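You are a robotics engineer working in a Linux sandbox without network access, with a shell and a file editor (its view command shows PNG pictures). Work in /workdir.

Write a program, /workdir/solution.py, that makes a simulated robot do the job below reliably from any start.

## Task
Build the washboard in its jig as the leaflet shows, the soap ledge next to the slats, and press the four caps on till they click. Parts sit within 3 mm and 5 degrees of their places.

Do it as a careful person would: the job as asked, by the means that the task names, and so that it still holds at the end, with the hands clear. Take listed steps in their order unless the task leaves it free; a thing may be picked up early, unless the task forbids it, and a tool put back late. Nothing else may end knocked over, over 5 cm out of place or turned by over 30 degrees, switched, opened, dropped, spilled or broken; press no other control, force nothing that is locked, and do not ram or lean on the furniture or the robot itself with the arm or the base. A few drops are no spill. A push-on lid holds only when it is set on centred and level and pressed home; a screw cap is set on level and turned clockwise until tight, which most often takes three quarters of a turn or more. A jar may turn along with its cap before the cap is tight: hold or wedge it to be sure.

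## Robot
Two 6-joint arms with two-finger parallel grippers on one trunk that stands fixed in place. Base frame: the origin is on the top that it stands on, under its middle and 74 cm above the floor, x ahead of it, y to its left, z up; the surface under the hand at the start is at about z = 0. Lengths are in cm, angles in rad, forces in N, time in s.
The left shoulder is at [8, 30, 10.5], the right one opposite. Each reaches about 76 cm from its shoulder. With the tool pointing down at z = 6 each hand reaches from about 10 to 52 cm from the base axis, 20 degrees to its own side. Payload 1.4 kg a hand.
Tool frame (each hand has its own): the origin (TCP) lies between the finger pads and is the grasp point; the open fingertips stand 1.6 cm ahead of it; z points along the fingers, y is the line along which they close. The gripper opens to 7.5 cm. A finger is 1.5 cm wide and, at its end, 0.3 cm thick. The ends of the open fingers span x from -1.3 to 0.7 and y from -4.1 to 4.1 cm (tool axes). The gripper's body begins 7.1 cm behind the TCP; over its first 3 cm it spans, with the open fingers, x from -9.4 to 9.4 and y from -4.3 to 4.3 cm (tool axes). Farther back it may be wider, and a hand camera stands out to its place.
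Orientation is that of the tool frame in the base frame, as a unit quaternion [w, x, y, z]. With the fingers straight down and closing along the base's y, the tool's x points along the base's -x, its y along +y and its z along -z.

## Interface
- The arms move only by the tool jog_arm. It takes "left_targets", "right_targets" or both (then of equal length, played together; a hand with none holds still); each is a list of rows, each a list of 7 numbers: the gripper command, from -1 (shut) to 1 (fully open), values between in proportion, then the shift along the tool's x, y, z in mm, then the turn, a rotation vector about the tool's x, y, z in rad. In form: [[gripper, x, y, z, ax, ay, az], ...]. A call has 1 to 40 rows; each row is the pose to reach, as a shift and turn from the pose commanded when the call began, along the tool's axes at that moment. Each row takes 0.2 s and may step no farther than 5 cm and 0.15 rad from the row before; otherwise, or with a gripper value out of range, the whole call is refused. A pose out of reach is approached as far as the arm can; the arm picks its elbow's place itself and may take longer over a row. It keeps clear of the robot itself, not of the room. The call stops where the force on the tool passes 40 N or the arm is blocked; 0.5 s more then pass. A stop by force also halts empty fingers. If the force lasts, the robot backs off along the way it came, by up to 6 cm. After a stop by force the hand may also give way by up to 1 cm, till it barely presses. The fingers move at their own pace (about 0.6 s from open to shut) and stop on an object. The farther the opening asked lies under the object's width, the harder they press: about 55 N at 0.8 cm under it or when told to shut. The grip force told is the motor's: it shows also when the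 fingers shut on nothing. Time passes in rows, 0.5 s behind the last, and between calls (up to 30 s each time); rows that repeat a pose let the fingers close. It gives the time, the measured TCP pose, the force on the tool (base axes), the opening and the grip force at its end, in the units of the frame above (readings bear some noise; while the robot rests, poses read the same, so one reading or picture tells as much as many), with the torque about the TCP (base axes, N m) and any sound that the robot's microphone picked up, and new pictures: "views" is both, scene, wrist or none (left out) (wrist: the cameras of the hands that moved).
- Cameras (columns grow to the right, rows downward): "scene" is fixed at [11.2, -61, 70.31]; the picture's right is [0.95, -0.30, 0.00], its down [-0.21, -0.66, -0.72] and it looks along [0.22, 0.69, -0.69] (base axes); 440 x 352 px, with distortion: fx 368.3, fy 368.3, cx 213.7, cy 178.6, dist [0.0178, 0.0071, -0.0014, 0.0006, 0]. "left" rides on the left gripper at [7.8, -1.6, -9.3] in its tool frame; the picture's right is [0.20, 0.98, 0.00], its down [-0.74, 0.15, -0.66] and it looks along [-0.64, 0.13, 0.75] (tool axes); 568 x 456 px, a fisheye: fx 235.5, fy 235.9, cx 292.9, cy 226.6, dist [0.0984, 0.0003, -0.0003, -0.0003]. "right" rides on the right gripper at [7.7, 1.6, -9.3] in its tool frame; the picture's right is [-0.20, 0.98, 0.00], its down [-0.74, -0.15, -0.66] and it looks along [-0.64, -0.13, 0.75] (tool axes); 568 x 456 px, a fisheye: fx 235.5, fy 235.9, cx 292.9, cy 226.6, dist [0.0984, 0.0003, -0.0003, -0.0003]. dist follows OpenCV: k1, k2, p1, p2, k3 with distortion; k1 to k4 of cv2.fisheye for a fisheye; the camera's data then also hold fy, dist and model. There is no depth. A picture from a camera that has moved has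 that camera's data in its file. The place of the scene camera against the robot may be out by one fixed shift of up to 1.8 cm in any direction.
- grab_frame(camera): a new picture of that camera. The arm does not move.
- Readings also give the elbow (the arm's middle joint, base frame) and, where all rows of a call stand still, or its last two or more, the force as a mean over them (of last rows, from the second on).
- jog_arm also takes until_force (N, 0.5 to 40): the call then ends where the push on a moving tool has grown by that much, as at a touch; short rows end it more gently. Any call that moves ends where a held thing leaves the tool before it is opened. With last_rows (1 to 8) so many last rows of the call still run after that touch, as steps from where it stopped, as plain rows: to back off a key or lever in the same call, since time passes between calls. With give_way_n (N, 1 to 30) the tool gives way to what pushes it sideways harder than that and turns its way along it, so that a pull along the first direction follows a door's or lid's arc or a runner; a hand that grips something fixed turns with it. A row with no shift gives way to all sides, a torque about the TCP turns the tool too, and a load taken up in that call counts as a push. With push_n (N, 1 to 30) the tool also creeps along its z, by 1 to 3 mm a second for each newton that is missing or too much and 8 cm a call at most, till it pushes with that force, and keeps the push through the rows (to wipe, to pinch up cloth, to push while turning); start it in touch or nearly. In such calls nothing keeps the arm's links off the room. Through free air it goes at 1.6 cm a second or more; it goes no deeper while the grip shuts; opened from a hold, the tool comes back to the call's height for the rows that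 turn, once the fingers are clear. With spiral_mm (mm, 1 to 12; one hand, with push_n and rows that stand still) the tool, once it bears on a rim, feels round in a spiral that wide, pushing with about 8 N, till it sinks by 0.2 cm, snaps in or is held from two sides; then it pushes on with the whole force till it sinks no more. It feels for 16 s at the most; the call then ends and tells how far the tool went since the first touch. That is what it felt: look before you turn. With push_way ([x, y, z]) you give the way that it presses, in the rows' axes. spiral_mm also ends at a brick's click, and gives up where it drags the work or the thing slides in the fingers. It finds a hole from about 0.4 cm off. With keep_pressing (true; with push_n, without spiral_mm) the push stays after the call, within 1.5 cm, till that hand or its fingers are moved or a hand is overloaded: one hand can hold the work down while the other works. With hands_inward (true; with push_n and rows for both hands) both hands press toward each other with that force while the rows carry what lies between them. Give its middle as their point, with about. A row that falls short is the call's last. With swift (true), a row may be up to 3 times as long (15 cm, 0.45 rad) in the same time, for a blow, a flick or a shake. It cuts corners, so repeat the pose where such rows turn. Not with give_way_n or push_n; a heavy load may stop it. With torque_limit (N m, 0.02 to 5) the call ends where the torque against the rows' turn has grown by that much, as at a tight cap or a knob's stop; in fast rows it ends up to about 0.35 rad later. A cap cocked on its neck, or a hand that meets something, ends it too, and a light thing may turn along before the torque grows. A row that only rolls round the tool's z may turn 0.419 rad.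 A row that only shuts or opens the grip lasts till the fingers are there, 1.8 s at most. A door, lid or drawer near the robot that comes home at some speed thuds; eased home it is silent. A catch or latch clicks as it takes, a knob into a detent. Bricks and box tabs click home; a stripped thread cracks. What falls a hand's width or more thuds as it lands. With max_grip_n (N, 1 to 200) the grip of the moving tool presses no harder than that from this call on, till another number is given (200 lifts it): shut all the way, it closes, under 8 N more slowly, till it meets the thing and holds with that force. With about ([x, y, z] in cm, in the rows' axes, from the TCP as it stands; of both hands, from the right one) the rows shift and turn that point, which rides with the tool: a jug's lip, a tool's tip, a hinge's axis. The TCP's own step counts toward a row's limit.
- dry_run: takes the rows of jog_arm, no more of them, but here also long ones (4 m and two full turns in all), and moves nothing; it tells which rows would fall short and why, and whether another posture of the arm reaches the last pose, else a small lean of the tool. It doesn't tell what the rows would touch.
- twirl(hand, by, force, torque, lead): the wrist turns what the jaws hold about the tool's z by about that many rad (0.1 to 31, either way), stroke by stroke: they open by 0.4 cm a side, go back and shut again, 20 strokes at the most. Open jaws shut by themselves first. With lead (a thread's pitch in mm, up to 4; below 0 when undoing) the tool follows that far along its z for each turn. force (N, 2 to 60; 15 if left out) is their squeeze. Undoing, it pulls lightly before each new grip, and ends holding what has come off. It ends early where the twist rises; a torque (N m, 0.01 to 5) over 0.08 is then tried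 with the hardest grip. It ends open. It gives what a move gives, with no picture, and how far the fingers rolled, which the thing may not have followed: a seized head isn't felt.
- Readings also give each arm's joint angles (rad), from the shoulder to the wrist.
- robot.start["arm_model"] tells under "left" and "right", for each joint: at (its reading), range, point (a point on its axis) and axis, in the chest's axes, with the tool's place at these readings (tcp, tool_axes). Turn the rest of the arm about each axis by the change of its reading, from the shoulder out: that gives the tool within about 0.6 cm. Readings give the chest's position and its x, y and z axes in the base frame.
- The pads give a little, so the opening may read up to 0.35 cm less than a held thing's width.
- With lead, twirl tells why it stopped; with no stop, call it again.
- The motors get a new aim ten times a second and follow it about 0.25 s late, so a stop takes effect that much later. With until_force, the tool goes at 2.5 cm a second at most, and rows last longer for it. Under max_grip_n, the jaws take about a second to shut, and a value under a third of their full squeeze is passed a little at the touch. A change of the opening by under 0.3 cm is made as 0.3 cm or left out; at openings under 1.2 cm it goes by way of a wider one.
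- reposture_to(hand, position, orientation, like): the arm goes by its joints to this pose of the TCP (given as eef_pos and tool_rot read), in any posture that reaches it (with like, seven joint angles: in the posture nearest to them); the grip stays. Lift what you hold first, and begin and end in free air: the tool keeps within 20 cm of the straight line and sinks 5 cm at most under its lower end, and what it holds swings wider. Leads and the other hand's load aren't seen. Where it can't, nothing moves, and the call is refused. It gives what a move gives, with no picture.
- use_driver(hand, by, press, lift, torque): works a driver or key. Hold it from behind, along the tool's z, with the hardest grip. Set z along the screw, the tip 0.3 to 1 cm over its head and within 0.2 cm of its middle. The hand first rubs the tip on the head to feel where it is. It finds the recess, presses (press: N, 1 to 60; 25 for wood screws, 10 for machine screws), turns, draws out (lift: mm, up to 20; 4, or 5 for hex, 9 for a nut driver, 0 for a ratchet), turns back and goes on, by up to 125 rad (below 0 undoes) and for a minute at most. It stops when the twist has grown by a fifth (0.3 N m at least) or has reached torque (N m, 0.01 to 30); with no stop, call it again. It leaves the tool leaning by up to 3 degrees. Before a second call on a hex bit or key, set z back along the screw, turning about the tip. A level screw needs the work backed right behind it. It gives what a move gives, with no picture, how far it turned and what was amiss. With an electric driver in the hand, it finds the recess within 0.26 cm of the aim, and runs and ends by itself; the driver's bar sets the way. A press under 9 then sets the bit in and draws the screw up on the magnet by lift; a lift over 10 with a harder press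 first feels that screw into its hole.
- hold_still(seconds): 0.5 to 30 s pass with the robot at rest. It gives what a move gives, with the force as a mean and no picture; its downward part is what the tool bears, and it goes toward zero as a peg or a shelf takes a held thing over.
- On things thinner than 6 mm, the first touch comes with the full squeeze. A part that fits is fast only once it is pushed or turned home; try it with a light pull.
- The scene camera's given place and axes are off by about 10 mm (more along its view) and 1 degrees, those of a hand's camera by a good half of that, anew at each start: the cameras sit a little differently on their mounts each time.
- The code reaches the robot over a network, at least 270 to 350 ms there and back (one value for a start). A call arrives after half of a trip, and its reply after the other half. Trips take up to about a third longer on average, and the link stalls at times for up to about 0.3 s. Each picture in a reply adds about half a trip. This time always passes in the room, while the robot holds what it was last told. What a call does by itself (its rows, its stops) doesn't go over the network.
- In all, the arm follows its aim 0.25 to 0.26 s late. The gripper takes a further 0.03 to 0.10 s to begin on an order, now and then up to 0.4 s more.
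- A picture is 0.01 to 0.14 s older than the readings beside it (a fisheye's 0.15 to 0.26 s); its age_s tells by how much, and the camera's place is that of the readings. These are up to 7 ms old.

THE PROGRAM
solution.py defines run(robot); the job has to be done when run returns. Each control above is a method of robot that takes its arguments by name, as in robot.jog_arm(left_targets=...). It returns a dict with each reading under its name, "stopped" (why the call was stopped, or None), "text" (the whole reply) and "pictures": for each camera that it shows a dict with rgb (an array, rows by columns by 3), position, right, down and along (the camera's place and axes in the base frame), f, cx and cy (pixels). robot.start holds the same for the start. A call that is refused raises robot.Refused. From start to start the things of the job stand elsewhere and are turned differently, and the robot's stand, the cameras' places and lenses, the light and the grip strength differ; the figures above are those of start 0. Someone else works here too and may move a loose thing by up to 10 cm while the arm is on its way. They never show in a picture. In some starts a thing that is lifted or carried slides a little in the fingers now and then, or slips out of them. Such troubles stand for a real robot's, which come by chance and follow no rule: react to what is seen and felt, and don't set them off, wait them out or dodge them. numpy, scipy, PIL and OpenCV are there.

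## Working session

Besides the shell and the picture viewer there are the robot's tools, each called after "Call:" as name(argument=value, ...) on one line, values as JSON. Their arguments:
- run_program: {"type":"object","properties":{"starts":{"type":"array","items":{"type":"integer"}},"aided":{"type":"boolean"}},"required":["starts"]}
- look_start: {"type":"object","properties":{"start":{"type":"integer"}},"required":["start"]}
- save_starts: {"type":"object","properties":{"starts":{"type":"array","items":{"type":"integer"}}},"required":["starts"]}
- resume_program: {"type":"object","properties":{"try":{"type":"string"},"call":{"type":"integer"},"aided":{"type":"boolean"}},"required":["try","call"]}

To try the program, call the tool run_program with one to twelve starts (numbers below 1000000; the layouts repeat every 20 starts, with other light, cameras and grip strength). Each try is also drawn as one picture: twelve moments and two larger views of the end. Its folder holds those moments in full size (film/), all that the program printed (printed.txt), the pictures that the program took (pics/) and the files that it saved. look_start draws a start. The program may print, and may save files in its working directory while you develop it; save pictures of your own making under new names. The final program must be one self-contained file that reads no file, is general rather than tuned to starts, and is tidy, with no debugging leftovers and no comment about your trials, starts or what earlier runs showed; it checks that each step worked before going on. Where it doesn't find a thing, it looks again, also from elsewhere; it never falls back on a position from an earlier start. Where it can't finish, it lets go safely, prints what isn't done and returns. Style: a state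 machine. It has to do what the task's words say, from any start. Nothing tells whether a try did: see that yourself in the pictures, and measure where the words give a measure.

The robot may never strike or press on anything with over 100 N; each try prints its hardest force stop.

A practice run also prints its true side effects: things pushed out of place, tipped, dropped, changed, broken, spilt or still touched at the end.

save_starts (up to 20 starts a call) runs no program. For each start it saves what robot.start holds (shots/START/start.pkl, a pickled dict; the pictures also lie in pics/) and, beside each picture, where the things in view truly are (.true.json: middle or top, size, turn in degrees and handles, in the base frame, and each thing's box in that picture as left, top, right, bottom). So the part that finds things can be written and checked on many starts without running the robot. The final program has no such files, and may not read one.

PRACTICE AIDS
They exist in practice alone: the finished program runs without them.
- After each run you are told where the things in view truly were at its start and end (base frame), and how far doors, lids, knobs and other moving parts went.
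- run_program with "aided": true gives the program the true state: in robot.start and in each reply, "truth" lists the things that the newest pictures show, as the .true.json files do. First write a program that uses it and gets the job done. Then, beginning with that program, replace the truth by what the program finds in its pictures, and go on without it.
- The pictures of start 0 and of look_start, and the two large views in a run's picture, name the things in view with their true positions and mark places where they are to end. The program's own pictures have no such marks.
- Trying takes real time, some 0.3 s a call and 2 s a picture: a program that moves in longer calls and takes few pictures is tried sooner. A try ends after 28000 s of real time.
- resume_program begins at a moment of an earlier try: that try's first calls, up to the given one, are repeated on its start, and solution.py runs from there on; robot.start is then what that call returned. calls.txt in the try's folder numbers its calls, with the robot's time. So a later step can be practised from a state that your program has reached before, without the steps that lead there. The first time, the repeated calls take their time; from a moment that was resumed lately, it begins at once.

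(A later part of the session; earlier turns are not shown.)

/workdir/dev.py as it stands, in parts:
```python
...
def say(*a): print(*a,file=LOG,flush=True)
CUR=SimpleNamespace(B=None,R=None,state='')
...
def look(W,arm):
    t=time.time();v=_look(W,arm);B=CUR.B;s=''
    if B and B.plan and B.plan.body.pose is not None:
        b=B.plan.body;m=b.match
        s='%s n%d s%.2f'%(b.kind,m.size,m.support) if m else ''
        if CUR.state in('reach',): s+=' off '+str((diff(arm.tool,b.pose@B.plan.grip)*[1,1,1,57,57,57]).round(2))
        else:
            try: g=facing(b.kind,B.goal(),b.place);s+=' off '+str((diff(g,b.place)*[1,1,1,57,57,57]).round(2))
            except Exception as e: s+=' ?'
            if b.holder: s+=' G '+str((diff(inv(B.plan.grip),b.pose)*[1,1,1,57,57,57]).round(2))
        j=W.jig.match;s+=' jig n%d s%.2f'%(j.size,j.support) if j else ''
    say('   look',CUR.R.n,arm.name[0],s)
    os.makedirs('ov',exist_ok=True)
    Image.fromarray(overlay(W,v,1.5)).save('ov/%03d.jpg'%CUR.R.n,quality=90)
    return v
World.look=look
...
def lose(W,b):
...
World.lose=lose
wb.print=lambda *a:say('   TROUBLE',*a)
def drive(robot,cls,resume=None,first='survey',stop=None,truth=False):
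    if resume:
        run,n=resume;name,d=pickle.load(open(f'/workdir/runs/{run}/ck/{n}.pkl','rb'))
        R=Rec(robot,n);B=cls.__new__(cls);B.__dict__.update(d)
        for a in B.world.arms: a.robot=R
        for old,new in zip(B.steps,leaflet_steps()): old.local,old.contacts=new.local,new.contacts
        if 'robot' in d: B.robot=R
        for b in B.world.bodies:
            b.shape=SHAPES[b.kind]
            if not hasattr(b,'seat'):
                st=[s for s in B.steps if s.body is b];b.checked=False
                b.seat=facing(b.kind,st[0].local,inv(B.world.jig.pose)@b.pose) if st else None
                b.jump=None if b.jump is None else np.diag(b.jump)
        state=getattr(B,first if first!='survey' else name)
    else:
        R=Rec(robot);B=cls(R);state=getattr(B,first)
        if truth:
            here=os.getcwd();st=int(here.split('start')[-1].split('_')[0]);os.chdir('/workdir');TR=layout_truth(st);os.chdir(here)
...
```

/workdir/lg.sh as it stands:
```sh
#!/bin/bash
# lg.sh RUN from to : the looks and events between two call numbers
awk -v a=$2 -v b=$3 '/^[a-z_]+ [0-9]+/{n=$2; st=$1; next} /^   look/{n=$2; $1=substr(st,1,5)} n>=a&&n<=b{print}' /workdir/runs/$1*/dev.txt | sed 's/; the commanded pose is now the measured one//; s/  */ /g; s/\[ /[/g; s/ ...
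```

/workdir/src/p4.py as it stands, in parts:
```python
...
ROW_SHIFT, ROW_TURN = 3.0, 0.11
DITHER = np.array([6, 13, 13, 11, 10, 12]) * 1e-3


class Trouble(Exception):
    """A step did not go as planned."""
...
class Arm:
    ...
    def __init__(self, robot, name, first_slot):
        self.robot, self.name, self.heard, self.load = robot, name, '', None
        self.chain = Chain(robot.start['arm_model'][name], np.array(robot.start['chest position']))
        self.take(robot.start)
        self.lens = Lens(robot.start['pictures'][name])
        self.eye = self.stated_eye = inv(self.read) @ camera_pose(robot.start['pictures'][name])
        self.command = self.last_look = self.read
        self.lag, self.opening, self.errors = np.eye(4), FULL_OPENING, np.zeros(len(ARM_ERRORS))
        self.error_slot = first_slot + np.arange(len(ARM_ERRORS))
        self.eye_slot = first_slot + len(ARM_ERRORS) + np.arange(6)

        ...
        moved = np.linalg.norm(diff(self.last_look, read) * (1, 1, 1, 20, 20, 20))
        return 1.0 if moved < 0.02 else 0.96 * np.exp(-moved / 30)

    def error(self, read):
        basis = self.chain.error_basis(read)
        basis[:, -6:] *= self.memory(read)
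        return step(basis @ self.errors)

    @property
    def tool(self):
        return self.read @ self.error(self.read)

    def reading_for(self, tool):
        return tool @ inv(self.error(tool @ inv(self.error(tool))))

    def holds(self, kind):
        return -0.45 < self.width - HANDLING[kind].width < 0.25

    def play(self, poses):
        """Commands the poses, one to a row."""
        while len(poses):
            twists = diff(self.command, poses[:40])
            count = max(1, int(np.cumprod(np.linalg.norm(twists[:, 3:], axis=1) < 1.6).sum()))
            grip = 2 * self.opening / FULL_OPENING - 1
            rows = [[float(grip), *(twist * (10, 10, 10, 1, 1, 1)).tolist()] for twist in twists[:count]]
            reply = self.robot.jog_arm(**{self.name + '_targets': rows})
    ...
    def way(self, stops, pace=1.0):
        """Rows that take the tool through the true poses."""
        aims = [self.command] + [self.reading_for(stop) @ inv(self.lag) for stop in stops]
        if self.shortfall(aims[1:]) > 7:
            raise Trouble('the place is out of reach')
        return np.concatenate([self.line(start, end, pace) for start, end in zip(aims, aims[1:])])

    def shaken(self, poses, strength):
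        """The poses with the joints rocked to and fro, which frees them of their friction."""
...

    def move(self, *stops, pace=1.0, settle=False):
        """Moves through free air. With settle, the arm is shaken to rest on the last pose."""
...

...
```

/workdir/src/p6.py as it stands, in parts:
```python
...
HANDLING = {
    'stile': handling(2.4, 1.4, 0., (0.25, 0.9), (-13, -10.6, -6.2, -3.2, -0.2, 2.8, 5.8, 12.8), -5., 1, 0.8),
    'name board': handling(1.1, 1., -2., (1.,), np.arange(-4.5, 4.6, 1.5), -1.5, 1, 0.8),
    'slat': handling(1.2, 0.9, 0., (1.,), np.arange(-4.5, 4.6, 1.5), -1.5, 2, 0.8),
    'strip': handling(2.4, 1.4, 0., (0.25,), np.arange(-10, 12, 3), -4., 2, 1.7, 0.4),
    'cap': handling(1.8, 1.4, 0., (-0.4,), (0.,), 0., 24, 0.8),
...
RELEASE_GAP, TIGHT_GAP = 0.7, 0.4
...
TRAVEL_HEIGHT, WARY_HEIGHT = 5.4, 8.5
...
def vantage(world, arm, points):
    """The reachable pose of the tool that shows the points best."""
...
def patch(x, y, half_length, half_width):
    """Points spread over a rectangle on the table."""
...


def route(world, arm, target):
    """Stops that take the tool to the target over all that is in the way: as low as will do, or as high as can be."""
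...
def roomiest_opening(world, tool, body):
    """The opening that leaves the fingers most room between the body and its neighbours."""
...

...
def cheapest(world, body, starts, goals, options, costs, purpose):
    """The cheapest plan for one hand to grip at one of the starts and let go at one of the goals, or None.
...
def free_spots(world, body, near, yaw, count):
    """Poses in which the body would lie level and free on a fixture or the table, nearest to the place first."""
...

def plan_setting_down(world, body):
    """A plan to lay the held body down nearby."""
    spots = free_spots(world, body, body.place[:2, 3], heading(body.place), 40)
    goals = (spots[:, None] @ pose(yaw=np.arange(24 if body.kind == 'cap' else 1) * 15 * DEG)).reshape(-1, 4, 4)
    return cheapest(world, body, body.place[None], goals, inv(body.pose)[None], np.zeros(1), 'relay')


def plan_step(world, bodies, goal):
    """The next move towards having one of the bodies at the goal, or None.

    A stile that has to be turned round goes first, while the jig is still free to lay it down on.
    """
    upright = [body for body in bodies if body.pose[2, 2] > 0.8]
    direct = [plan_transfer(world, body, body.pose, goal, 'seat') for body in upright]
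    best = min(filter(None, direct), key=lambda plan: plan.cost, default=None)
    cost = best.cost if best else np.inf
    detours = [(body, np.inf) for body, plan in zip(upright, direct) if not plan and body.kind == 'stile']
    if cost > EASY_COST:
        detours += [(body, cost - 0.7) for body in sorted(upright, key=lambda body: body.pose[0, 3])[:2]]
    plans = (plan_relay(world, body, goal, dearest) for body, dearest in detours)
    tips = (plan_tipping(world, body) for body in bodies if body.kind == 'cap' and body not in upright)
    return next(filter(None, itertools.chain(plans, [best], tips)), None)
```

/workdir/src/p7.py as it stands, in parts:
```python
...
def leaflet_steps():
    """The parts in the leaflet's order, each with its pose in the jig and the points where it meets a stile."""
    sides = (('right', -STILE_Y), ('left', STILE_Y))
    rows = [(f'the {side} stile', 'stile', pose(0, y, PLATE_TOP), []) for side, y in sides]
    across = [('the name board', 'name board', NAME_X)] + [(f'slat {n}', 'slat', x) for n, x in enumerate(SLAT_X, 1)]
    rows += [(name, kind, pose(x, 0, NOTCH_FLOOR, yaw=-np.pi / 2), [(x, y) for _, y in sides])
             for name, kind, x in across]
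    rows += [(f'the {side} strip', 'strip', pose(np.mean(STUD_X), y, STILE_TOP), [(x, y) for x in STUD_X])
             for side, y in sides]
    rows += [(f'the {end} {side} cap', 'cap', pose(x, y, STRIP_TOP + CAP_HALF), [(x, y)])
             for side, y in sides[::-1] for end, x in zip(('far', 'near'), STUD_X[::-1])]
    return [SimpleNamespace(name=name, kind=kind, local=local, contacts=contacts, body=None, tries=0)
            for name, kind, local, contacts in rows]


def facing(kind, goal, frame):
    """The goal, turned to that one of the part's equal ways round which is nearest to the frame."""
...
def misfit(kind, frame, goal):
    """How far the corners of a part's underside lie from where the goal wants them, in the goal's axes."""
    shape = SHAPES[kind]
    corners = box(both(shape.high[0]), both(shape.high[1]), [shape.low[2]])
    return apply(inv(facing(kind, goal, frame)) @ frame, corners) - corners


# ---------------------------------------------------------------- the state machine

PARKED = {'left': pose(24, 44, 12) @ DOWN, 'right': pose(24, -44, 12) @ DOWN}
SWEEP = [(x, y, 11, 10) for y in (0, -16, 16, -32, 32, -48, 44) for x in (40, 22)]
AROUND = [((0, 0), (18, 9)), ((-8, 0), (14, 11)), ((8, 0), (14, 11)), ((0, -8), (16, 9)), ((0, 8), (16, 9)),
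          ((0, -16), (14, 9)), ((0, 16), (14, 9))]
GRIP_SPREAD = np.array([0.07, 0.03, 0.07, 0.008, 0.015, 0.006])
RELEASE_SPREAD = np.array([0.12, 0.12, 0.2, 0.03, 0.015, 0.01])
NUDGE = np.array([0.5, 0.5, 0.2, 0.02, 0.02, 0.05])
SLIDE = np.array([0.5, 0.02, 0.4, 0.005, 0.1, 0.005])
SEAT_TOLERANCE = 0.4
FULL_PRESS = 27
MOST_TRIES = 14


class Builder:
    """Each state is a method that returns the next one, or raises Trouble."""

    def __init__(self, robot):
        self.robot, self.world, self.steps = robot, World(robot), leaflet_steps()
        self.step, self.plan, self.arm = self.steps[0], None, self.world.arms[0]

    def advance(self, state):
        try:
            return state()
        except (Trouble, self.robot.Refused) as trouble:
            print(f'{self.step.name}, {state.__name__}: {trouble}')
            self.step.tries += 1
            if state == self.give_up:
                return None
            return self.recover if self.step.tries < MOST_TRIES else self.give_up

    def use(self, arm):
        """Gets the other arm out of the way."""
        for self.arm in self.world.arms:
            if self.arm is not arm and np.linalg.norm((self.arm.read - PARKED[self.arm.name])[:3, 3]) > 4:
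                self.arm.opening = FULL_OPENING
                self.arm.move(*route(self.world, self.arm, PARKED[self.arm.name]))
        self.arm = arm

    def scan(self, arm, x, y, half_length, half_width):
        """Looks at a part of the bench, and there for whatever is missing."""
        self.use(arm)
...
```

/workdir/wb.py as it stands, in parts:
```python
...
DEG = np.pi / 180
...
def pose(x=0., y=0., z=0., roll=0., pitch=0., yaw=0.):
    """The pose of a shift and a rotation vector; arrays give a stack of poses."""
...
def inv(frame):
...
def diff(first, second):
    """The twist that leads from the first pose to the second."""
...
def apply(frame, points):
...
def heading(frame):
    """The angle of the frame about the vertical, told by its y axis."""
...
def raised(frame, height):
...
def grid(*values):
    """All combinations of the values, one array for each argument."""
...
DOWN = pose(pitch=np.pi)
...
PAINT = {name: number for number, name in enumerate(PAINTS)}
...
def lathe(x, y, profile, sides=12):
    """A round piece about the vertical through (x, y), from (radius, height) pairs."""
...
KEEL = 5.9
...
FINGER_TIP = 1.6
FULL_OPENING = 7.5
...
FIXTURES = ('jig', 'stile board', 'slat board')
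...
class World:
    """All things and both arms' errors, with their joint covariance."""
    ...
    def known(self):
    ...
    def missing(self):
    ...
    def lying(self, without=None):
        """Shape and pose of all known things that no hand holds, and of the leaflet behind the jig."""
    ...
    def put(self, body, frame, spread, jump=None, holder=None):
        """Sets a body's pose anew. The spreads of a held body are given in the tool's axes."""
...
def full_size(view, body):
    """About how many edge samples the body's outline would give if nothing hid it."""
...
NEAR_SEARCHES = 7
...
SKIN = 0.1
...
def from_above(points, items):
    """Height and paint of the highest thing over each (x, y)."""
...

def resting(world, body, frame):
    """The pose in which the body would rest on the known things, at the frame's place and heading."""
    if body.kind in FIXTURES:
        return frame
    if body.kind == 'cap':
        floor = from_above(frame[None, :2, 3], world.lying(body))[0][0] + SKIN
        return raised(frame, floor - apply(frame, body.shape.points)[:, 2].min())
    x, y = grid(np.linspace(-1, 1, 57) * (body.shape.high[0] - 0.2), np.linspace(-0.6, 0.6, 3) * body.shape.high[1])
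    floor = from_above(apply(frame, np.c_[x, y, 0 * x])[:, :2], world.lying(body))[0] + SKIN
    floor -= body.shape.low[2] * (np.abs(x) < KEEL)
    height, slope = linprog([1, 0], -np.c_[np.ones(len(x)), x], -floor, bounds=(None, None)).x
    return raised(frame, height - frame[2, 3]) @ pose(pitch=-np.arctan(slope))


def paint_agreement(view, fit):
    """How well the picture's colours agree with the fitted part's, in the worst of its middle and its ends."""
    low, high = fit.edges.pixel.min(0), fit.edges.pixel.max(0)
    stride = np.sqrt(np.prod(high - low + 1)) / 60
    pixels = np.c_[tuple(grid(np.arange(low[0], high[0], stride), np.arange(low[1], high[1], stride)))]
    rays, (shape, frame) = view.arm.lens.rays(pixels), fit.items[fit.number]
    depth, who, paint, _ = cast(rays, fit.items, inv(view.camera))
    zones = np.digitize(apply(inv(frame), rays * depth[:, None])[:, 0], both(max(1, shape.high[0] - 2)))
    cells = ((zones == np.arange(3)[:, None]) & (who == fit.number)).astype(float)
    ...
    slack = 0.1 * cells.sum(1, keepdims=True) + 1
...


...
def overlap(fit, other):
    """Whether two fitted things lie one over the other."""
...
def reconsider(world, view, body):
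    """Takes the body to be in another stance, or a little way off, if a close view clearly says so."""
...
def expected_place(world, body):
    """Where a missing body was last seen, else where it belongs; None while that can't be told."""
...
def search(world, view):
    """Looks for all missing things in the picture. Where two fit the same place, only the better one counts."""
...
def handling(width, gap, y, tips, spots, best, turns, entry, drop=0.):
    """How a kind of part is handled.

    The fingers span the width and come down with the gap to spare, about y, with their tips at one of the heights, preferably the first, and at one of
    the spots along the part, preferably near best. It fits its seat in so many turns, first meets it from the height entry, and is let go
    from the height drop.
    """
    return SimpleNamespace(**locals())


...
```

```bash
cd /workdir && for d in runs/01[2-6]*; do awk -v d=$d '/^[a-z_]+ [0-9]+/{st=$1} /!!.*force on the tool/{print d,st,$2}' $d/dev.txt; done; ./lg.sh 014_start2 305 352 | cut -c1-110
```

```text
runs/014_start1 lower 542
runs/014_start1 align 549
runs/014_start1 align 556
runs/014_start1 lower 565
runs/014_start1 align 572
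runs/014_start1 lower 581
runs/014_start1 align 588
runs/014_start1 find 622
check 305 l strip n123 s.72 off [-.17 -.15 .25 .13 .57 -.18] j95 s.79
== the far left cap right seat at [37.8 -43.6 1.5 -.2 -.1 -0.] cost 1.5 grip [-.6 -.4 1.3 -0. -30. 30.] t 803.
reach 308 r cap n39 s.77 off [2.6 -.01 3.66 -.31 .45 -.18] j103 s.73
reach 310 r cap n33 s.78 off [1.23 .09 1.57 -.12 .3 -.36] j47 s.63
reach 312 r cap n39 s.63 off [-.03 .14 .06 -0. .17 -.28] j47 s.59
reach 314 r cap n41 s.59 off [.09 .01 -.01 .04 .09 .05] j44 s.56
carry 317 r cap n28 s.59 off [-14.45 -42.87 -2.43 .08 .15 0.] G [-.08 -.04 -.04 -.06 .06 -0.] j51 s.61
carry 319 r cap n27 s.61 off [-.15 -.21 2.37 .05 .05 0.] G [-.08 -.05 -.03 -.06 -.03 -0.] j175 s.73
align 321 r cap n29 s.62 off [.17 -.04 .95 -.03 -.19 0.] G [-.09 -.05 -.02 -.06 -.15 0.] j183 s.70
align 323 r cap n28 s.58 off [-.04 .16 1.28 .01 -.32 -0.] G [-.09 -.05 -.01 -.05 -.2 0.] j181 s.74
lower 325 r cap n29 s.55 off [.41 .37 .89 .98 -1.89 -.02] G [-.1 -.06 -0. -.04 -.23 0.] j180 s.73
align 327 r cap n29 s.64 off [.14 -.15 1.13 -.16 -.08 0.] G [-.11 -.06 .01 -.05 -.3 0.] j188 s.72
align 329 r cap n30 s.60 off [-.12 .04 1.27 .08 -.37 -0.] G [-.12 -.06 .01 -.04 -.34 0.] j179 s.74
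lower 331 r cap n29 s.61 off [.48 .35 .9 1.11 -1.84 -.02] G [-.13 -.06 .02 -.03 -.38 0.] j176 s.73
align 333 r cap n31 s.59 off [.02 -.15 .92 -.06 -.25 0.] G [-.14 -.06 .02 -.04 -.42 0.] j185 s.72
align 335 r cap n30 s.61 off [.01 .12 1.41 .19 -.25 -0.] G [-.14 -.07 .03 -.04 -.41 0.] j180 s.75
lower 337 r cap n30 s.57 off [.32 .51 .92 1.12 -1.68 -.02] G [-.14 -.07 .03 -.04 -.42 0.] j174 s.74
align 339 r cap n31 s.64 off [.12 -.28 1.18 -.22 -.15 0.] G [-.15 -.07 .03 -.05 -.45 0.] j183 s.73
align 341 r cap n32 s.61 off [-.07 -.13 .82 .01 .06 0.] G [-.16 -.07 .04 -.07 -.45 0.] j183 s.72
lower 343 r cap n30 s.53 off [.33 .34 .92 1.02 -1.52 -.01] G [-.16 -.07 .04 -.07 -.47 0.] j180 s.73
 TROUBLE the far left cap, lower: the part does not go in
carry 345 r cap n28 s.61 off [6.19 26.9 5.89 .83 -1.4 -.01] G [-0. -0. 0. .01 .01 0.] j158 s.69
carry 347 r cap n32 s.60 off [.03 .32 2.13 .03 -.25 -0.] G [-.01 -0. 0. .01 .01 0.] j205 s.75
align 349 r cap n32 s.61 off [.02 .09 .74 .05 -.16 -0.] G [-.01 -.01 .01 .03 -.05 0.] j200 s.75
lower 351 r cap n30 s.66 off [.39 .05 .04 .27 -.99 -0.] G [-.02 -.01 0. .07 -.12 0.] j193 s.75
```

```bash
cd /workdir && python - <<'EOF'
import re
p=open('src/p7.py').read()
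head=p[:p.index('PARKED = ')]
head=head.replace("body=None, tries=0)","body=None, tries=0, misses=0,\n                            clicked=kind != 'cap')")
head=head.replace("""    return apply(inv(facing(kind, goal, frame)) @ frame, corners) - corners
""","""    return apply(inv(facing(kind, goal, frame)) @ frame, corners) - corners


def rosette(count, radius):
    \"\"\"Level offsets that swing through their middle again and again, each time in another direction.\"\"\"
    phase = np.arange(count) * np.pi / 4
    return radius * np.sin(phase)[:, None] * np.c_[np.cos(0.3 * phase), np.sin(0.3 * phase), 0 * phase]
""")
new='''PARKED = {'left': pose(24, 44, 12) @ DOWN, 'right': pose(24, -44, 12) @ DOWN}
SWEEP = [(x, y, 11, 10) for y in (0, -16, 16, -32, 32, -48, 44) for x in (40, 22)]
AROUND = [((0, 0), (18, 9)), ((-8, 0), (14, 11)), ((8, 0), (14, 11)), ((0, -8), (16, 9)), ((0, 8), (16, 9)),
          ((0, -16), (14, 9)), ((0, 16), (14, 9))]
GRIP_SPREAD = np.array([0.07, 0.03, 0.07, 0.008, 0.015, 0.006])
RELEASE_SPREAD = np.array([0.12, 0.12, 0.2, 0.03, 0.015, 0.01])
NUDGE = np.array([0.5, 0.5, 0.2, 0.02, 0.02, 0.05])
SLIDE = np.array([0.5, 0.02, 0.4, 0.005, 0.1, 0.005])
SEARCH_RADII = (0.2, 0.35, 0.5)
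LOWEST_CATCH = 0.4
SEAT_TOLERANCE = 0.4
FULL_PRESS = 27
MISSES_PER_GRIP, MOST_TRIES = 6, 12


class Builder:
    """Each state is a method that returns the next one, or raises Trouble."""

    def __init__(self, robot):
        self.robot, self.world, self.steps = robot, World(robot), leaflet_steps()
        self.step, self.plan, self.arm = self.steps[0], None, self.world.arms[0]

    def advance(self, state):
        try:
            return state()
        except (Trouble, self.robot.Refused, ValueError) as trouble:
            print(f'{self.step.name}, {state.__name__}: {trouble}')
            self.step.tries += 1
            if state == self.give_up:
                return None
            return self.recover if self.step.tries < MOST_TRIES + 3 else self.give_up

    def undone(self):
        return [step for step in self.steps if not step.body or step.body.seat is None]

    def use(self, arm):
        """Gets the other arm out of the way."""
        for self.arm in self.world.arms:
            if self.arm is not arm and np.linalg.norm((self.arm.read - PARKED[self.arm.name])[:3, 3]) > 4:
                self.arm.opening = FULL_OPENING
                self.arm.move(*route(self.world, self.arm, PARKED[self.arm.name]))
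        self.arm = arm or self.arm

    def look(self):
        """Looks with the working arm. If the jig is gone, it is searched for at once."""
        view = self.world.look(self.arm)
        if self.world.jig.pose is None:
            search(self.world, view)
        return view

    def scan(self, arm, x, y, half_length, half_width):
        """Looks at a part of the bench, and there for whatever is missing."""
        self.use(arm)
        arm.opening = FULL_OPENING
        arm.move(*route(self.world, arm, vantage(self.world, arm, patch(x, y, half_length, half_width))))
        search(self.world, self.world.look(arm))

    def seat(self):
        """Where the step's part is to lie, given how the stiles lie in their pockets."""
        jig, step = self.world.jig.pose, self.step
        if jig is None:
            raise Trouble('the jig is not where it was')
        if not step.contacts:
            return jig @ step.local
        points, shifts = np.c_[step.contacts, np.zeros(len(step.contacts))], []
        for point in points:
            stile = self.steps[int(point[1] > 0)]
            shifts.append(apply(inv(jig) @ stile.body.pose @ inv(stile.local), point + (0, 0, 3))[0] - point)
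        span = points[-1] - points[0]
        turn = np.cross(span, shifts[-1] - shifts[0])[2] / (span @ span + 1e-9)
        return jig @ pose(*np.mean(shifts, 0)[:2]) @ step.local @ pose(yaw=turn)

    def sits(self, body):
        return np.abs(misfit(body.kind, body.place, self.seat())).max() < SEAT_TOLERANCE

    def goal(self):
        """Where the part in hand is to lie."""
        plan = self.plan
        return facing(plan.body.kind, self.seat(), plan.end) if plan.purpose == 'seat' else plan.end

    def heights(self):
        """From how far over its goal the part in hand may touch, and from how far it is let go."""
        how = HANDLING[self.plan.body.kind]
        return (how.entry, how.drop) if self.plan.purpose == 'seat' else (0.2, 0)

    def holding_at(self, height):
        """The pose of the tool that has the part in hand so high over its goal."""
        return raised(self.goal(), height) @ inv(self.plan.body.pose)

    def offset(self):
        return misfit(self.plan.body.kind, self.plan.body.place, self.goal())

    def survey(self):
        """Shows the jig to each arm, so that its errors are known against it, and then the board on its side."""
        world = self.world
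        for arm, board in zip(world.arms, world.bodies[1:3]):
            if world.jig.pose is None:
                return self.find
            if not arm.surveyed:
                if not arm.errors.any():
                    self.scan(arm, *world.jig.pose[:2, 3], 17, 12)
                    return self.survey
                self.scan(arm, *expected_place(world, board), 17, 14)
                arm.surveyed = True
        return self.choose

    def find(self):
        """Takes one more look for a missing thing: first about the place where it is expected, then all over."""
        world = self.world
        places = {body: [(*expected_place(world, body) + offset, *size) for offset, size in AROUND] + SWEEP
                  for body in world.missing() if expected_place(world, body) is not None}
        body = min(places, key=lambda body: body.searches // NEAR_SEARCHES)
        if body.searches >= len(places[body]):
            print(f'No {body.kind} is to be found.')
            return self.give_up
        place = places[body][body.searches]
        for other in places:
            other.searches += places[other] == places[body]
        self.scan(world.arms[int(place[1] < -2)], *place)
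        return self.survey

    def choose(self):
        """Takes up the leaflet's next step, and plans a move towards it. A part that lies on the jig goes first."""
        world = self.world
        if not self.undone():
            return self.finish
        step, self.plan = self.undone()[0], None
        self.step = step
        if step.tries >= MOST_TRIES:
            return self.give_up
        if any(body.searches < NEAR_SEARCHES and expected_place(world, body) is not None for body in world.missing()):
            return self.find
        spare = [body for body in world.known() if body.kind == step.kind and body.seat is None]
        on_jig = [body for body in spare if overlap(body, world.jig)]
        for body in on_jig:
            if step.clicked and self.sits(body):
                return self.tick_off(body)
        self.plan = plan_step(world, on_jig or spare, raised(self.seat(), HANDLING[step.kind].drop))
        if self.plan:
            return self.reach
        if not spare:
            return self.find
        for body in on_jig or spare:
            world.lose(body)
        raise Trouble('no part can be gripped as it seems to lie')

    def lies_as_planned(self, view, planned):
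        """Whether the part to be gripped is still where the plan has it. If it is gone, the view is searched."""
        world, body = self.world, self.plan.body
        if body.pose is not None and body.match.support < 0.45:
            world.lose(body)
        if body.pose is None:
            search(world, view)
            return False
        return np.abs(misfit(body.kind, body.pose, planned)).max() < 1

    def reach(self):
        """Brings the open fingers about the part, looking on the way down."""
        world, arm, body, grip = self.world, self.plan.arm, self.plan.body, self.plan.grip
        self.use(arm)
        arm.opening, planned = FULL_OPENING, body.pose
        arm.move(*route(world, arm, raised(body.pose @ grip, 4)))
        body.jump = np.diag(NUDGE)
        view = self.look()
        if body.pose is not None:
            reconsider(world, view, body)
        if not self.lies_as_planned(view, planned):
            self.step.tries += 1
            return self.survey
        arm.opening = roomiest_opening(world, body.pose @ grip, body)
        for height in (2, 0, 0):
            arm.move(raised(body.pose @ grip, height), pace=0.3, settle=True)
            if not self.lies_as_planned(self.look(), planned):
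                raise Trouble('the part is not where it was')
            miss = np.abs(diff(arm.tool, body.pose @ grip)[:3]).max()
            if miss < 0.12:
                break
        if miss > 0.6:
            raise Trouble('the fingers do not get about the part')
        return self.grip

    def grip(self):
        """Shuts the fingers, which squares the part between them. A cap that is on its stud is never lifted."""
        arm, body = self.arm, self.plan.body
        off = diff(self.plan.grip, inv(body.pose) @ arm.tool) * (1, 0, 1, 0, 1, 0)
        on_stud = body.kind == 'cap' and self.sits(body)
        arm.grip(0)
        if not arm.holds(body.kind):
            raise Trouble('the fingers missed the part')
        self.plan.origin, arm.heard = body.pose, ''
        self.world.put(body, inv(self.plan.grip @ step(off)), GRIP_SPREAD, SLIDE, arm)
        return self.press if on_stud else self.carry

    def carry(self):
        """Lifts the part and takes it over its goal."""
        arm = self.arm
        arm.move(raised(arm.tool, 1.5), pace=0.3)
        self.look()
        arm.move(*route(self.world, arm, self.holding_at(self.heights()[0] + 1.5)), pace=0.7, settle=True)
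        self.look()
        return self.align

    def align(self):
        """Brings the part to just over where it first touches."""
        for _ in range(2):
            self.arm.move(self.holding_at(self.heights()[0] + 0.45), pace=0.3, settle=True)
            self.look()
            miss = np.abs(self.offset()[:, :2]).max()
            if miss < 0.15:
                break
        if miss > 0.8 and self.plan.purpose == 'seat':
            raise Trouble('the part does not get over its seat')
        return self.lower

    def lower(self):
        """Lowers the part slowly, shaking it and moving it to and fro, which lets it find its seat."""
        arm, step = self.arm, self.step
        entry, drop = self.heights()
        seeking = np.arange(entry + 0.2, LOWEST_CATCH, -0.02)
        heights = np.r_[seeking, np.linspace(LOWEST_CATCH, drop - 0.2, 6), [drop - 0.2] * 4]
        shifts = np.outer(heights, (0, 0, 1))
        shifts[:len(seeking)] += rosette(len(seeking), SEARCH_RADII[step.misses % len(SEARCH_RADII)])
        shifts[:len(seeking)] += np.outer(np.clip(entry - seeking, 0, 0.3), arm.inward)
        rows = pose(*shifts.T) @ arm.aim(self.holding_at(0))
        arm.play(arm.shaken(rows, np.r_[[0.6] * (len(rows) - 2), 0, 0]))
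        self.look()
        if self.plan.purpose != 'seat':
            return self.release
        if self.offset()[:, 2].max() < drop + 0.3 or (step.kind == 'cap' and SNAP in arm.heard):
            return self.press if step.kind == 'cap' else self.release
        step.misses += 1
        if step.misses % MISSES_PER_GRIP == 0:
            raise Trouble('the part does not go in')
        return self.align

    def press(self):
        """Presses the cap ever harder till it has clicked."""
        arm, rest, depth = self.arm, self.arm.command, 0
        way = arm.inward - (0, 0, 1)
        while SNAP not in arm.heard and depth < 8 and (depth < 2 or arm.push < FULL_PRESS):
            depth += 0.8
            arm.play(pose(*np.outer(depth - np.array([0.4, 0, 0, 0]), way).T) @ rest)
        arm.play(pose(*np.outer(np.linspace(depth, -0.2, 6), way).T) @ rest)
        self.step.clicked = SNAP in arm.heard or self.is_fast()
        self.look()
        if not self.step.clicked:
            raise Trouble('the cap did not click')
        return self.release

    def is_fast(self):
        """Whether the cap stays on its stud under a light pull."""
        self.arm.move(self.holding_at(1.2), pace=0.3, settle=True)
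        self.look()
        fast = self.offset()[:, 2].max() < 0.5
        if fast:
            self.arm.move(self.holding_at(0), pace=0.3, settle=True)
        return fast

    def release(self):
        """Lets go and draws the hand up."""
        world, arm, body = self.world, self.arm, self.plan.body
        world.put(body, raised(body.place, -self.heights()[1]), RELEASE_SPREAD, NUDGE)
        arm.grip(HANDLING[body.kind].width + RELEASE_GAP)
        arm.move(raised(arm.tool, 2.5), pace=0.3)
        arm.opening = FULL_OPENING
        arm.move(raised(arm.tool, 2))
        return self.check

    def check(self):
        """Looks where the part has come to lie, and ticks off the step if that is its seat."""
        world, body = self.world, self.plan.body
        if self.plan.purpose == 'tip':
            world.lose(body)
        search(world, world.look(self.arm))
        if self.plan.purpose != 'seat':
            self.step.tries += 1
            return self.survey
        if body.pose is not None and body.match.support < 0.4:
            world.lose(body)
        if body.pose is None or not self.step.clicked or not self.sits(body):
            raise Trouble('the part does not sit')
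        return self.tick_off(body)

    def tick_off(self, body):
        self.step.body, body.seat = body, facing(body.kind, self.step.local, inv(self.world.jig.pose) @ body.pose)
        return self.survey

    def recover(self):
        """Gets the hand clear after trouble. A part that is still held is laid down, to be gripped afresh."""
        world, arm, body = self.world, self.arm, self.arm.load
        if body and not arm.holds(body.kind):
            world.lose(body)
        elif body and body.kind == 'cap' and self.plan.purpose == 'seat' and SNAP in arm.heard:
            self.step.clicked = True
            return self.release
        elif body:
            self.plan = plan_setting_down(world, body, self.plan.origin)
            return self.carry
        arm.grip(max(arm.opening, arm.width + RELEASE_GAP if arm.opening == 0 else 0))
        arm.move(raised(arm.tool, np.clip(WARY_HEIGHT + FINGER_TIP - arm.tool[2, 3], 0.1, 6)), pace=0.5)
        return self.survey

    def finish(self):
        self.use(None)
        print('The washboard is built.')

    def give_up(self):
        """Tells what is left to do, lowers what the hand still holds onto what lies under it, and parks the arms."""
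        print('Not done:', ', '.join(step.name for step in self.undone()))
        arm, body = self.arm, self.arm.load
        if body:
            arm.move(raised(arm.tool, (resting(self.world, body, body.place) - body.place)[2, 3]), pace=0.3)
            self.world.put(body, body.place, RELEASE_SPREAD)
            arm.grip(HANDLING[body.kind].width + RELEASE_GAP)
            arm.move(raised(arm.tool, 3), pace=0.3)
        self.use(None)


def run(robot):
    builder = Builder(robot)
    state = builder.survey
    while state:
        state = builder.advance(state)
'''
open('src/p7.py','w').write(head+new)

p=open('src/p4.py').read()
p=p.replace("""DITHER = np.array([6, 13, 13, 11, 10, 12]) * 1e-3
""","""DITHER = np.array([6, 13, 13, 11, 10, 12]) * 1e-3
SPLAY = 0.5
SNAP = 'snap'
""")
p=p.replace("self.robot, self.name, self.heard, self.load = robot, name, '', None","self.robot, self.name, self.heard, self.load, self.surveyed = robot, name, '', None, False")
p=p.replace("""    def reading_for(self, tool):
        return tool @ inv(self.error(tool @ inv(self.error(tool))))
""","""    @property
    def inward(self):
        \"\"\"The level shift of the command that keeps the soft arm from splaying, for each cm that it presses down.\"\"\"
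        way = (self.chain.points[0] - self.read[:3, 3]) * (1, 1, 0)
        return SPLAY * way / np.linalg.norm(way)

    def aim(self, tool):
        \"\"\"The command that brings the tool to the true pose.\"\"\"
        return tool @ inv(self.error(tool @ inv(self.error(tool)))) @ inv(self.lag)
""")
p=p.replace("[self.reading_for(stop) @ inv(self.lag) for stop in stops]","[self.aim(stop) for stop in stops]")
open('src/p4.py','w').write(p)

p=open('src/p6.py').read()
a=p.index("def plan_setting_down"); b=p.index("def plan_step")
p=p[:a]+'''def plan_setting_down(world, body, origin):
    """A plan to lay the held body down nearby, or else where it was picked up."""
    spots = free_spots(world, body, body.place[:2, 3], heading(body.place), 40 * (world.jig.pose is not None))
    goals = (spots[:, None] @ pose(yaw=np.arange(24 if body.kind == 'cap' else 1) * 15 * DEG)).reshape(-1, 4, 4)
    plan = len(goals) and cheapest(world, body, body.place[None], goals, inv(body.pose)[None], np.zeros(1), 'relay')
    return SimpleNamespace(body=body, purpose='relay', origin=origin, end=plan.end if plan else origin)


'''+p[b:]
open('src/p6.py','w').write(p)
EOF
grep -n "reading_for\|seat_of\|\.jump" src/*.py dev.py | cut -c1-150
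```

```text
src/p5.py:23:        self.pose = self.holder = self.seat = self.match = self.jump = self.last_seen = None
src/p5.py:74:        body.pose, body.holder, body.jump = frame, holder, None if jump is None else axes * jump
src/p5.py:80:        body.pose, body.jump, carry = self.jig.pose @ body.seat, None, adjoint(inv(body.seat))
src/p5.py:172:        still = [body for body in self.known() if body.jump is None]
src/p5.py:177:            if body.jump is not None:
src/p5.py:179:                fit, jumped = self.follow(view, belief, [body], body.slot, body.jump, shifts)
src/p5.py:343:    before, cov, fits = (body.pose, body.jump), world.cov.copy(), []
src/p5.py:358:    (body.pose, body.jump), world.cov = before, cov
src/p7.py:204:        body.jump = np.diag(NUDGE)
dev.py:65:                b.jump=None if b.jump is None else np.diag(b.jump)
```

```bash
cd /workdir && python - <<'EOF'
p=open('src/p7.py').read()
def rep(a,b):
    global p
    assert a in p,a
    p=p.replace(a,b)
rep("body=None, tries=0, misses=0,\n                            clicked=kind != 'cap')","body=None, tries=0, misses=0)")
rep("""        self.step, self.plan, self.arm = self.steps[0], None, self.world.arms[0]
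""","""        self.step, self.plan, self.arm = self.steps[0], None, self.world.arms[0]
        self.tour = [(arm, body) for arm, board in zip(self.world.arms, self.world.bodies[1:3])
                     for body in (self.world.jig, board)]
""")
a=p.index("        world = self.world\n        for arm, board in zip"); b=p.index("    def find(self)")
p=p[:a]+'''        world = self.world
        if world.jig.pose is None:
            return self.find
        if not self.tour:
            return self.choose
        arm, body = self.tour.pop(0)
        if body is not world.jig:
            self.scan(arm, *expected_place(world, body), 17, 14)
        elif not arm.errors.any():
            self.scan(arm, *body.pose[:2, 3], 17, 12)
        return self.survey

'''+p[b:]
rep("if step.clicked and self.sits(body):","if step.kind != 'cap' and self.sits(body):")
rep("""        self.step.clicked = SNAP in arm.heard or self.is_fast()
        self.look()
        if not self.step.clicked:
            raise Trouble('the cap did not click')
        return self.release
""","""        if SNAP not in arm.heard and not self.is_fast():
            raise Trouble('the cap did not click')
        return self.release
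""")
rep("""        if self.plan.purpose == 'tip':
            world.lose(body)
        search(world, world.look(self.arm))
""","""        if self.plan.purpose == 'seat' and body.kind == 'cap':
            return self.tick_off(body)
        if self.plan.purpose == 'tip':
            world.lose(body)
        search(world, world.look(self.arm))
""")
rep("if body.pose is None or not self.step.clicked or not self.sits(body):","if body.pose is None or not self.sits(body):")
rep('''"""Looks where the part has come to lie, and ticks off the step if that is its seat."""''','''"""Looks where the part has come to lie, and ticks off the step if that is its seat. A cap has clicked."""''')
rep("""            self.step.clicked = True
""","")
rep("""            self.plan = plan_setting_down(world, body, self.plan.origin)
""","""            self.plan.purpose, self.plan.end = 'relay', place_to_set_down(world, body, self.plan.origin)
""")
open('src/p7.py','w').write(p)

p=open('src/p4.py').read()
rep("self.robot, self.name, self.heard, self.load, self.surveyed = robot, name, '', None, False","self.robot, self.name, self.heard, self.load = robot, name, '', None")
open('src/p4.py','w').write(p)

p=open('src/p6.py').read()
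rep('''def plan_setting_down(world, body, origin):
    """A plan to lay the held body down nearby, or else where it was picked up."""''','''def place_to_set_down(world, body, origin):
    """A free place for the held body nearby, or else the one from which it was taken."""''')
rep("    return SimpleNamespace(body=body, purpose='relay', origin=origin, end=plan.end if plan else origin)","    return plan.end if plan else origin")
rep('''    The fingers span the width and come down with the gap to spare, about y, with their tips at one of the heights, preferably the first, and at one of
    the spots along the part, preferably near best. It fits its seat in so many turns, first meets it from the height entry, and is let go
    from the height drop.
''','''    The fingers span the width and come down about y with the gap to spare. Their tips end at one of the heights,
    preferably the first, and at one of the spots along the part, preferably near best. The part fits its seat in
    so many turns, first meets it from the height entry, and is let go from the height drop.
''')
open('src/p6.py','w').write(p)

p=open('src/p5.py').read()
a=p.index("def resting"); b=p.index("def paint_agreement")
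p=p[:a]+'''def resting(world, body, frame):
    """The pose in which the body would rest on the known things, at the frame's place and heading."""
    def floor_at(points):
        height, paint = from_above(points[:, :2], world.lying(body))
        return np.where(paint == PAINT['brass'], 0, height) + SKIN

    if body.kind in FIXTURES:
        return frame
    if body.kind == 'cap':
        floor = np.median(floor_at(lathe(*frame[:2, 3], [(0.55, 0)], 5)))
        return raised(frame, floor - apply(frame, body.shape.points)[:, 2].min())
    x, y = grid(np.linspace(-1, 1, 57) * (body.shape.high[0] - 0.2), np.linspace(-0.6, 0.6, 3) * body.shape.high[1])
    floor = floor_at(apply(frame, np.c_[x, y, 0 * x])) - body.shape.low[2] * (np.abs(x) < KEEL)
    height, slope = linprog([1, 0], -np.c_[np.ones(len(x)), x], -floor, bounds=(None, None)).x
    return raised(frame, height - frame[2, 3]) @ pose(pitch=-np.arctan(slope))


'''+p[b:]
open('src/p5.py','w').write(p)

p=open('dev.py').read()
rep("""    say('   look',CUR.R.n,arm.name[0],s)
""","""    say('   look',CUR.R.n,arm.name[0],s)
    for o in W.known():
        if (o.seat is not None or o is W.jig) and o.match is not None and o.match.support<(.5 if o is W.jig else .3) and o.match.size>max(12,.5*full_size(v,o)): say('   WEAK',o.kind,'n%d s%.2f'%(o.match.size,o.match.support))
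""")
rep("""wb.print=lambda *a:say('   TROUBLE',*a)""","""def _print(*a):
    say('   TROUBLE',*a)
    if sys.exc_info()[0] and issubclass(sys.exc_info()[0],ValueError): say(traceback.format_exc())
wb.print=_print""")
rep("""        if 'robot' in d: B.robot=R
""","""        if 'robot' in d: B.robot=R
        B.__dict__.setdefault('tour',[])
        for st in B.steps: st.__dict__.setdefault('misses',0)
""")
open('dev.py','w').write(p)
EOF
./build.sh x0.py; python -c "import wb"; python -m pyflakes wb.py 2>/dev/null | head; awk 'length>120' wb.py | wc -l
```

```text
1
```

Call:
run_program(starts=[1,0,17,19])

```text
start 1: the program ran to its end; ended at 1367 s after 489 calls; force stops 0; side effects: none; picture: runs/017_start1/film.png
truly, at the start (base frame, cm): notched stile middle [36.2, 20.9, 3.3], turned -93.0 degrees; cover strip middle [36.5, 26.0, 2.1], turned -93.0 degrees; notched stile middle [35.6, 10.5, 3.3], turned -93.0 degrees; cover strip middle [35.9, 15.7, 2.1], turned -93.0 degrees; ribbed slat middle [25.5, -28.9, 2.4], turned -93.0 degrees; ribbed slat middle [29.9, -29.1, 2.4], turned -93.0 degrees; ribbed slat middle [34.3, -29.4, 2.4], turned -93.0 degrees; ribbed slat middle [38.7, -29.6, 2.4], turned -93.0 degrees; ribbed slat middle [43.1, -29.8, 2.4], turned -93.0 degrees; name board middle [49.4, -30.2, 2.4], turned -93.0 degrees; stud cap middle [26.5, -41.8, 1.6], turned 87.0 degrees; stud cap middle [31.5, -42.0, 1.6], turned 87.0 degrees; stud cap middle [35.5, -41.2, 1.6], turned -38.0 degrees; stud cap middle [44.3, -49.6, 0.9], turned 143.0 degrees; stile board middle [36.1, 18.3, 0.8], turned -93.0 degrees; teal t-shirt middle [32.2, -69.9, 3.5], its own corners (two of the hem, then the upper outer ends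) [[34.7, -75.9, 0.1], [29.9, -70.8, 0.1], [33.3, -59.3, 0.1], [36.1, -67.5, 0.1]], the middle of its top edge [34.3, -68.3, 7.7], 17% lying open
truly, at the end (base frame, cm): notched stile middle [38.5, 0.3, 3.5], turned -90.0 degrees; cover strip middle [39.7, 0.4, 3.9], turned -90.0 degrees; notched stile middle [38.5, -14.3, 3.5], turned -90.0 degrees; cover strip middle [39.7, -14.3, 3.9], turned -90.0 degrees; ribbed slat middle [33.9, -6.9, 3.4], turned -90.0 degrees; ribbed slat middle [39.8, -6.9, 3.4], turned -90.0 degrees; ribbed slat middle [42.8, -6.9, 3.4], turned -90.0 degrees; ribbed slat middle [36.8, -7.0, 3.4], turned -90.0 degrees; ribbed slat middle [30.8, -7.0, 3.4], turned -90.0 degrees; name board middle [47.3, -7.0, 3.4], turned -90.0 degrees; stud cap middle [51.3, -14.3, 5.1], turned 84.0 degrees; stud cap middle [28.1, 0.4, 5.1], turned 87.0 degrees; stud cap middle [51.3, 0.3, 5.1], turned -34.0 degrees; stud cap middle [28.1, -14.3, 5.1], turned 83.0 degrees; slat board middle [38.1, -32.4, 0.8], turned -93.0 degrees; teal t-shirt middle [32.2, -69.9, 3.5], its own corners (two of the hem, then the upper outer ends) [[34.7, -75.9, 0.1], [29.9, -70.8, 0.1], [33.3, -59.3, 0.1], [36.1, -67.5, 0.1]], the middle of its top edge [34.3, -68.3, 7.7], 17% lying open

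start 0: the program ran to its end; ended at 1227 s after 435 calls; force stops 0; side effects: none; picture: runs/017_start0/film.png
truly, at the start (base frame, cm): notched stile middle [33.6, 33.1, 3.3], turned -87.0 degrees; cover strip middle [38.1, 37.3, 2.1], turned -88.0 degrees; notched stile middle [38.7, 21.7, 3.3], turned -88.0 degrees; cover strip middle [38.5, 26.9, 2.1], turned -88.0 degrees; ribbed slat middle [26.2, -20.0, 2.4], turned -90.0 degrees; ribbed slat middle [30.6, -20.0, 2.4], turned -90.0 degrees; ribbed slat middle [35.0, -20.0, 2.4], turned -90.0 degrees; ribbed slat middle [39.4, -20.0, 2.4], turned -90.0 degrees; ribbed slat middle [43.8, -20.0, 2.4], turned -90.0 degrees; name board middle [50.1, -20.0, 2.4], turned -90.0 degrees; stud cap middle [27.8, -32.8, 1.6], turned 90.0 degrees; stud cap middle [32.8, -32.8, 1.6], turned 90.0 degrees; stud cap middle [41.0, -33.9, 1.6], turned 92.0 degrees; stud cap middle [44.9, -32.8, 1.6], turned 86.0 degrees; stile board middle [38.4, 29.5, 0.8], turned -88.0 degrees; slat board middle [38.8, -23.0, 0.8], turned -90.0 degrees
truly, at the end (base frame, cm): notched stile middle [38.6, 10.3, 3.5], turned -90.0 degrees; cover strip middle [39.7, -4.4, 3.9], turned -90.0 degrees; notched stile middle [38.5, -4.3, 3.5], turned -90.0 degrees; cover strip middle [39.8, 10.3, 3.9], turned -90.0 degrees; ribbed slat middle [39.8, 3.1, 3.4], turned -90.0 degrees; ribbed slat middle [42.9, 3.0, 3.4], turned -90.0 degrees; ribbed slat middle [36.9, 2.9, 3.4], turned -90.0 degrees; ribbed slat middle [33.9, 3.0, 3.4], turned -90.0 degrees; ribbed slat middle [30.9, 3.0, 3.4], turned -90.0 degrees; name board middle [47.3, 3.0, 3.4], turned -90.0 degrees; stud cap middle [51.4, 10.3, 5.1],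 turned 89.0 degrees; stud cap middle [28.2, 10.4, 5.1], turned 90.0 degrees; stud cap middle [51.3, -4.3, 5.1], turned 92.0 degrees; teal t-shirt middle [32.2, -59.9, 3.5], its own corners (two of the hem, then the upper outer ends) [[34.7, -65.9, 0.1], [29.9, -60.8, 0.1], [33.3, -49.3, 0.1], [36.1, -57.5, 0.1]], the middle of its top edge [34.3, -58.3, 7.7], 17% lying open; stile board middle [38.4, 29.5, 0.8], turned -88.0 degrees; slat board middle [38.8, -23.0, 0.8], turned -90.0 degrees

start 17: the program ran to its end; ended at 1848 s after 624 calls; force stops 0; side effects: none; picture: runs/017_start17/film.png
truly, at the start (base frame, cm): notched stile middle [37.7, 31.9, 3.3], turned -99.0 degrees; cover strip middle [38.5, 37.0, 2.1], turned -99.0 degrees; notched stile middle [36.2, 21.6, 3.3], turned -99.0 degrees; cover strip middle [36.9, 26.7, 2.1], turned -99.0 degrees; ribbed slat middle [26.2, -20.0, 2.4], turned -90.0 degrees; ribbed slat middle [30.6, -20.0, 2.4], turned -90.0 degrees; ribbed slat middle [35.0, -20.0, 2.4], turned -90.0 degrees; ribbed slat middle [39.4, -20.0, 2.4], turned -90.0 degrees; ribbed slat middle [43.8, -20.0, 2.4], turned -90.0 degrees; name board middle [50.1, -20.0, 2.4], turned -90.0 degrees; stud cap middle [27.8, -32.8, 1.6], turned 90.0 degrees; stud cap middle [32.8, -32.8, 1.6], turned 90.0 degrees; stud cap middle [38.8, -31.8, 1.6], turned -148.0 degrees; stud cap middle [43.4, -37.7, 0.8], turned -93.0 degrees; stile board middle [37.3, 29.3, 0.8], turned -99.0 degrees; slat board middle [38.8, -23.0, 0.8], turned -90.0 degrees
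truly, at the end (base frame, cm): notched stile middle [38.5, 10.4, 3.5], turned -90.0 degrees; cover strip middle [39.7, -4.4, 3.9], turned -90.0 degrees; notched stile middle [38.6, -4.3, 3.5], turned -90.0 degrees; cover strip middle [39.7, 10.3, 3.9], turned -90.0 degrees; ribbed slat middle [39.8, 3.0, 3.4], turned -90.0 degrees; ribbed slat middle [42.9, 3.0, 3.4], turned -90.0 degrees; ribbed slat middle [36.9, 3.1, 3.4], turned -90.0 degrees; ribbed slat middle [33.9, 3.1, 3.4], turned -90.0 degrees; ribbed slat middle [30.9, 3.0, 3.4], turned -90.0 degrees; name board middle [47.3, 3.1, 3.4], turned -90.0 degrees; stud cap middle [51.3, 10.4, 5.1], turned 90.0 degrees; stud cap middle [32.8, -32.8, 1.6], turned 90.0 degrees; stud cap middle [28.1, 10.3, 5.1], turned -148.0 degrees; stud cap middle [40.8, -18.2, 1.6], turned -83.0 degrees; teal t-shirt middle [32.2, -59.9, 3.5], its own corners (two of the hem, then the upper outer ends) [[34.7, -65.9, 0.1], [29.9, -60.8, 0.1], [33.3, -49.3, 0.1], [36.1, -57.5, 0.1]], the middle of its top edge [34.3, -58.3, 7.7], 17% lying open; stile board middle [37.3, 29.3, 0.8], turned -99.0 degrees

start 19: the program ran to its end; ended at 1461 s after 511 calls; force stops 0; side effects: none; picture: runs/017_start19/film.png
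truly, at the start (base frame, cm): notched stile middle [36.1, 28.1, 3.3], turned -83.0 degrees; cover strip middle [35.5, 33.2, 2.1], turned -83.0 degrees; notched stile middle [37.4, 17.7, 3.3], turned -83.0 degrees; cover strip middle [36.8, 22.9, 2.1], turned -83.0 degrees; ribbed slat middle [26.2, -25.0, 2.4], turned -90.0 degrees; ribbed slat middle [30.6, -25.0, 2.4], turned -90.0 degrees; ribbed slat middle [35.0, -25.0, 2.4], turned -90.0 degrees; ribbed slat middle [39.4, -25.0, 2.4], turned -90.0 degrees; ribbed slat middle [43.8, -25.0, 2.4], turned -90.0 degrees; name board middle [50.1, -25.0, 2.4], turned -90.0 degrees; stud cap middle [27.8, -37.8, 1.6], turned 90.0 degrees; stud cap middle [32.8, -37.8, 1.6], turned 90.0 degrees; stud cap middle [37.8, -37.8, 1.6], turned 90.0 degrees; stud cap middle [47.2, -40.8, 0.9], turned -10.0 degrees; slat board middle [38.8, -28.0, 0.8], turned -90.0 degrees; stile board middle [36.4, 25.5, 0.8], turned -83.0 degrees
truly, at the end (base frame, cm): notched stile middle [38.5, 5.3, 3.5], turned -90.0 degrees; cover strip middle [39.8, 5.3, 3.9], turned -90.0 degrees; notched stile middle [38.5, -9.3, 3.5], turned -90.0 degrees; cover strip middle [39.8, -9.4, 3.9], turned -90.0 degrees; ribbed slat middle [36.9, -2.0, 3.4], turned -90.0 degrees; ribbed slat middle [39.9, -2.0, 3.4], turned -90.0 degrees; ribbed slat middle [33.8, -1.9, 3.4], turned -90.0 degrees; ribbed slat middle [42.8, -2.0, 3.4], turned -90.0 degrees; ribbed slat middle [30.9, -1.9, 3.4], turned -90.0 degrees; name board middle [47.3, -2.0, 3.4], turned -90.0 degrees; stud cap middle [51.3, 5.3, 5.1], turned 86.0 degrees; stud cap middle [28.1, 5.3, 5.1], turned 90.0 degrees; stud cap middle [51.3, -9.3, 5.1], turned 89.0 degrees; stud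 cap middle [28.1, -9.3, 5.1], turned -42.0 degrees; slat board middle [38.8, -28.0, 0.8], turned -90.0 degrees; teal t-shirt middle [32.2, -64.9, 3.5], its own corners (two of the hem, then the upper outer ends) [[34.7, -70.9, 0.1], [29.9, -65.8, 0.1], [33.3, -54.3, 0.1], [36.1, -62.5, 0.1]], the middle of its top edge [34.3, -63.3, 7.7], 17% lying open
```

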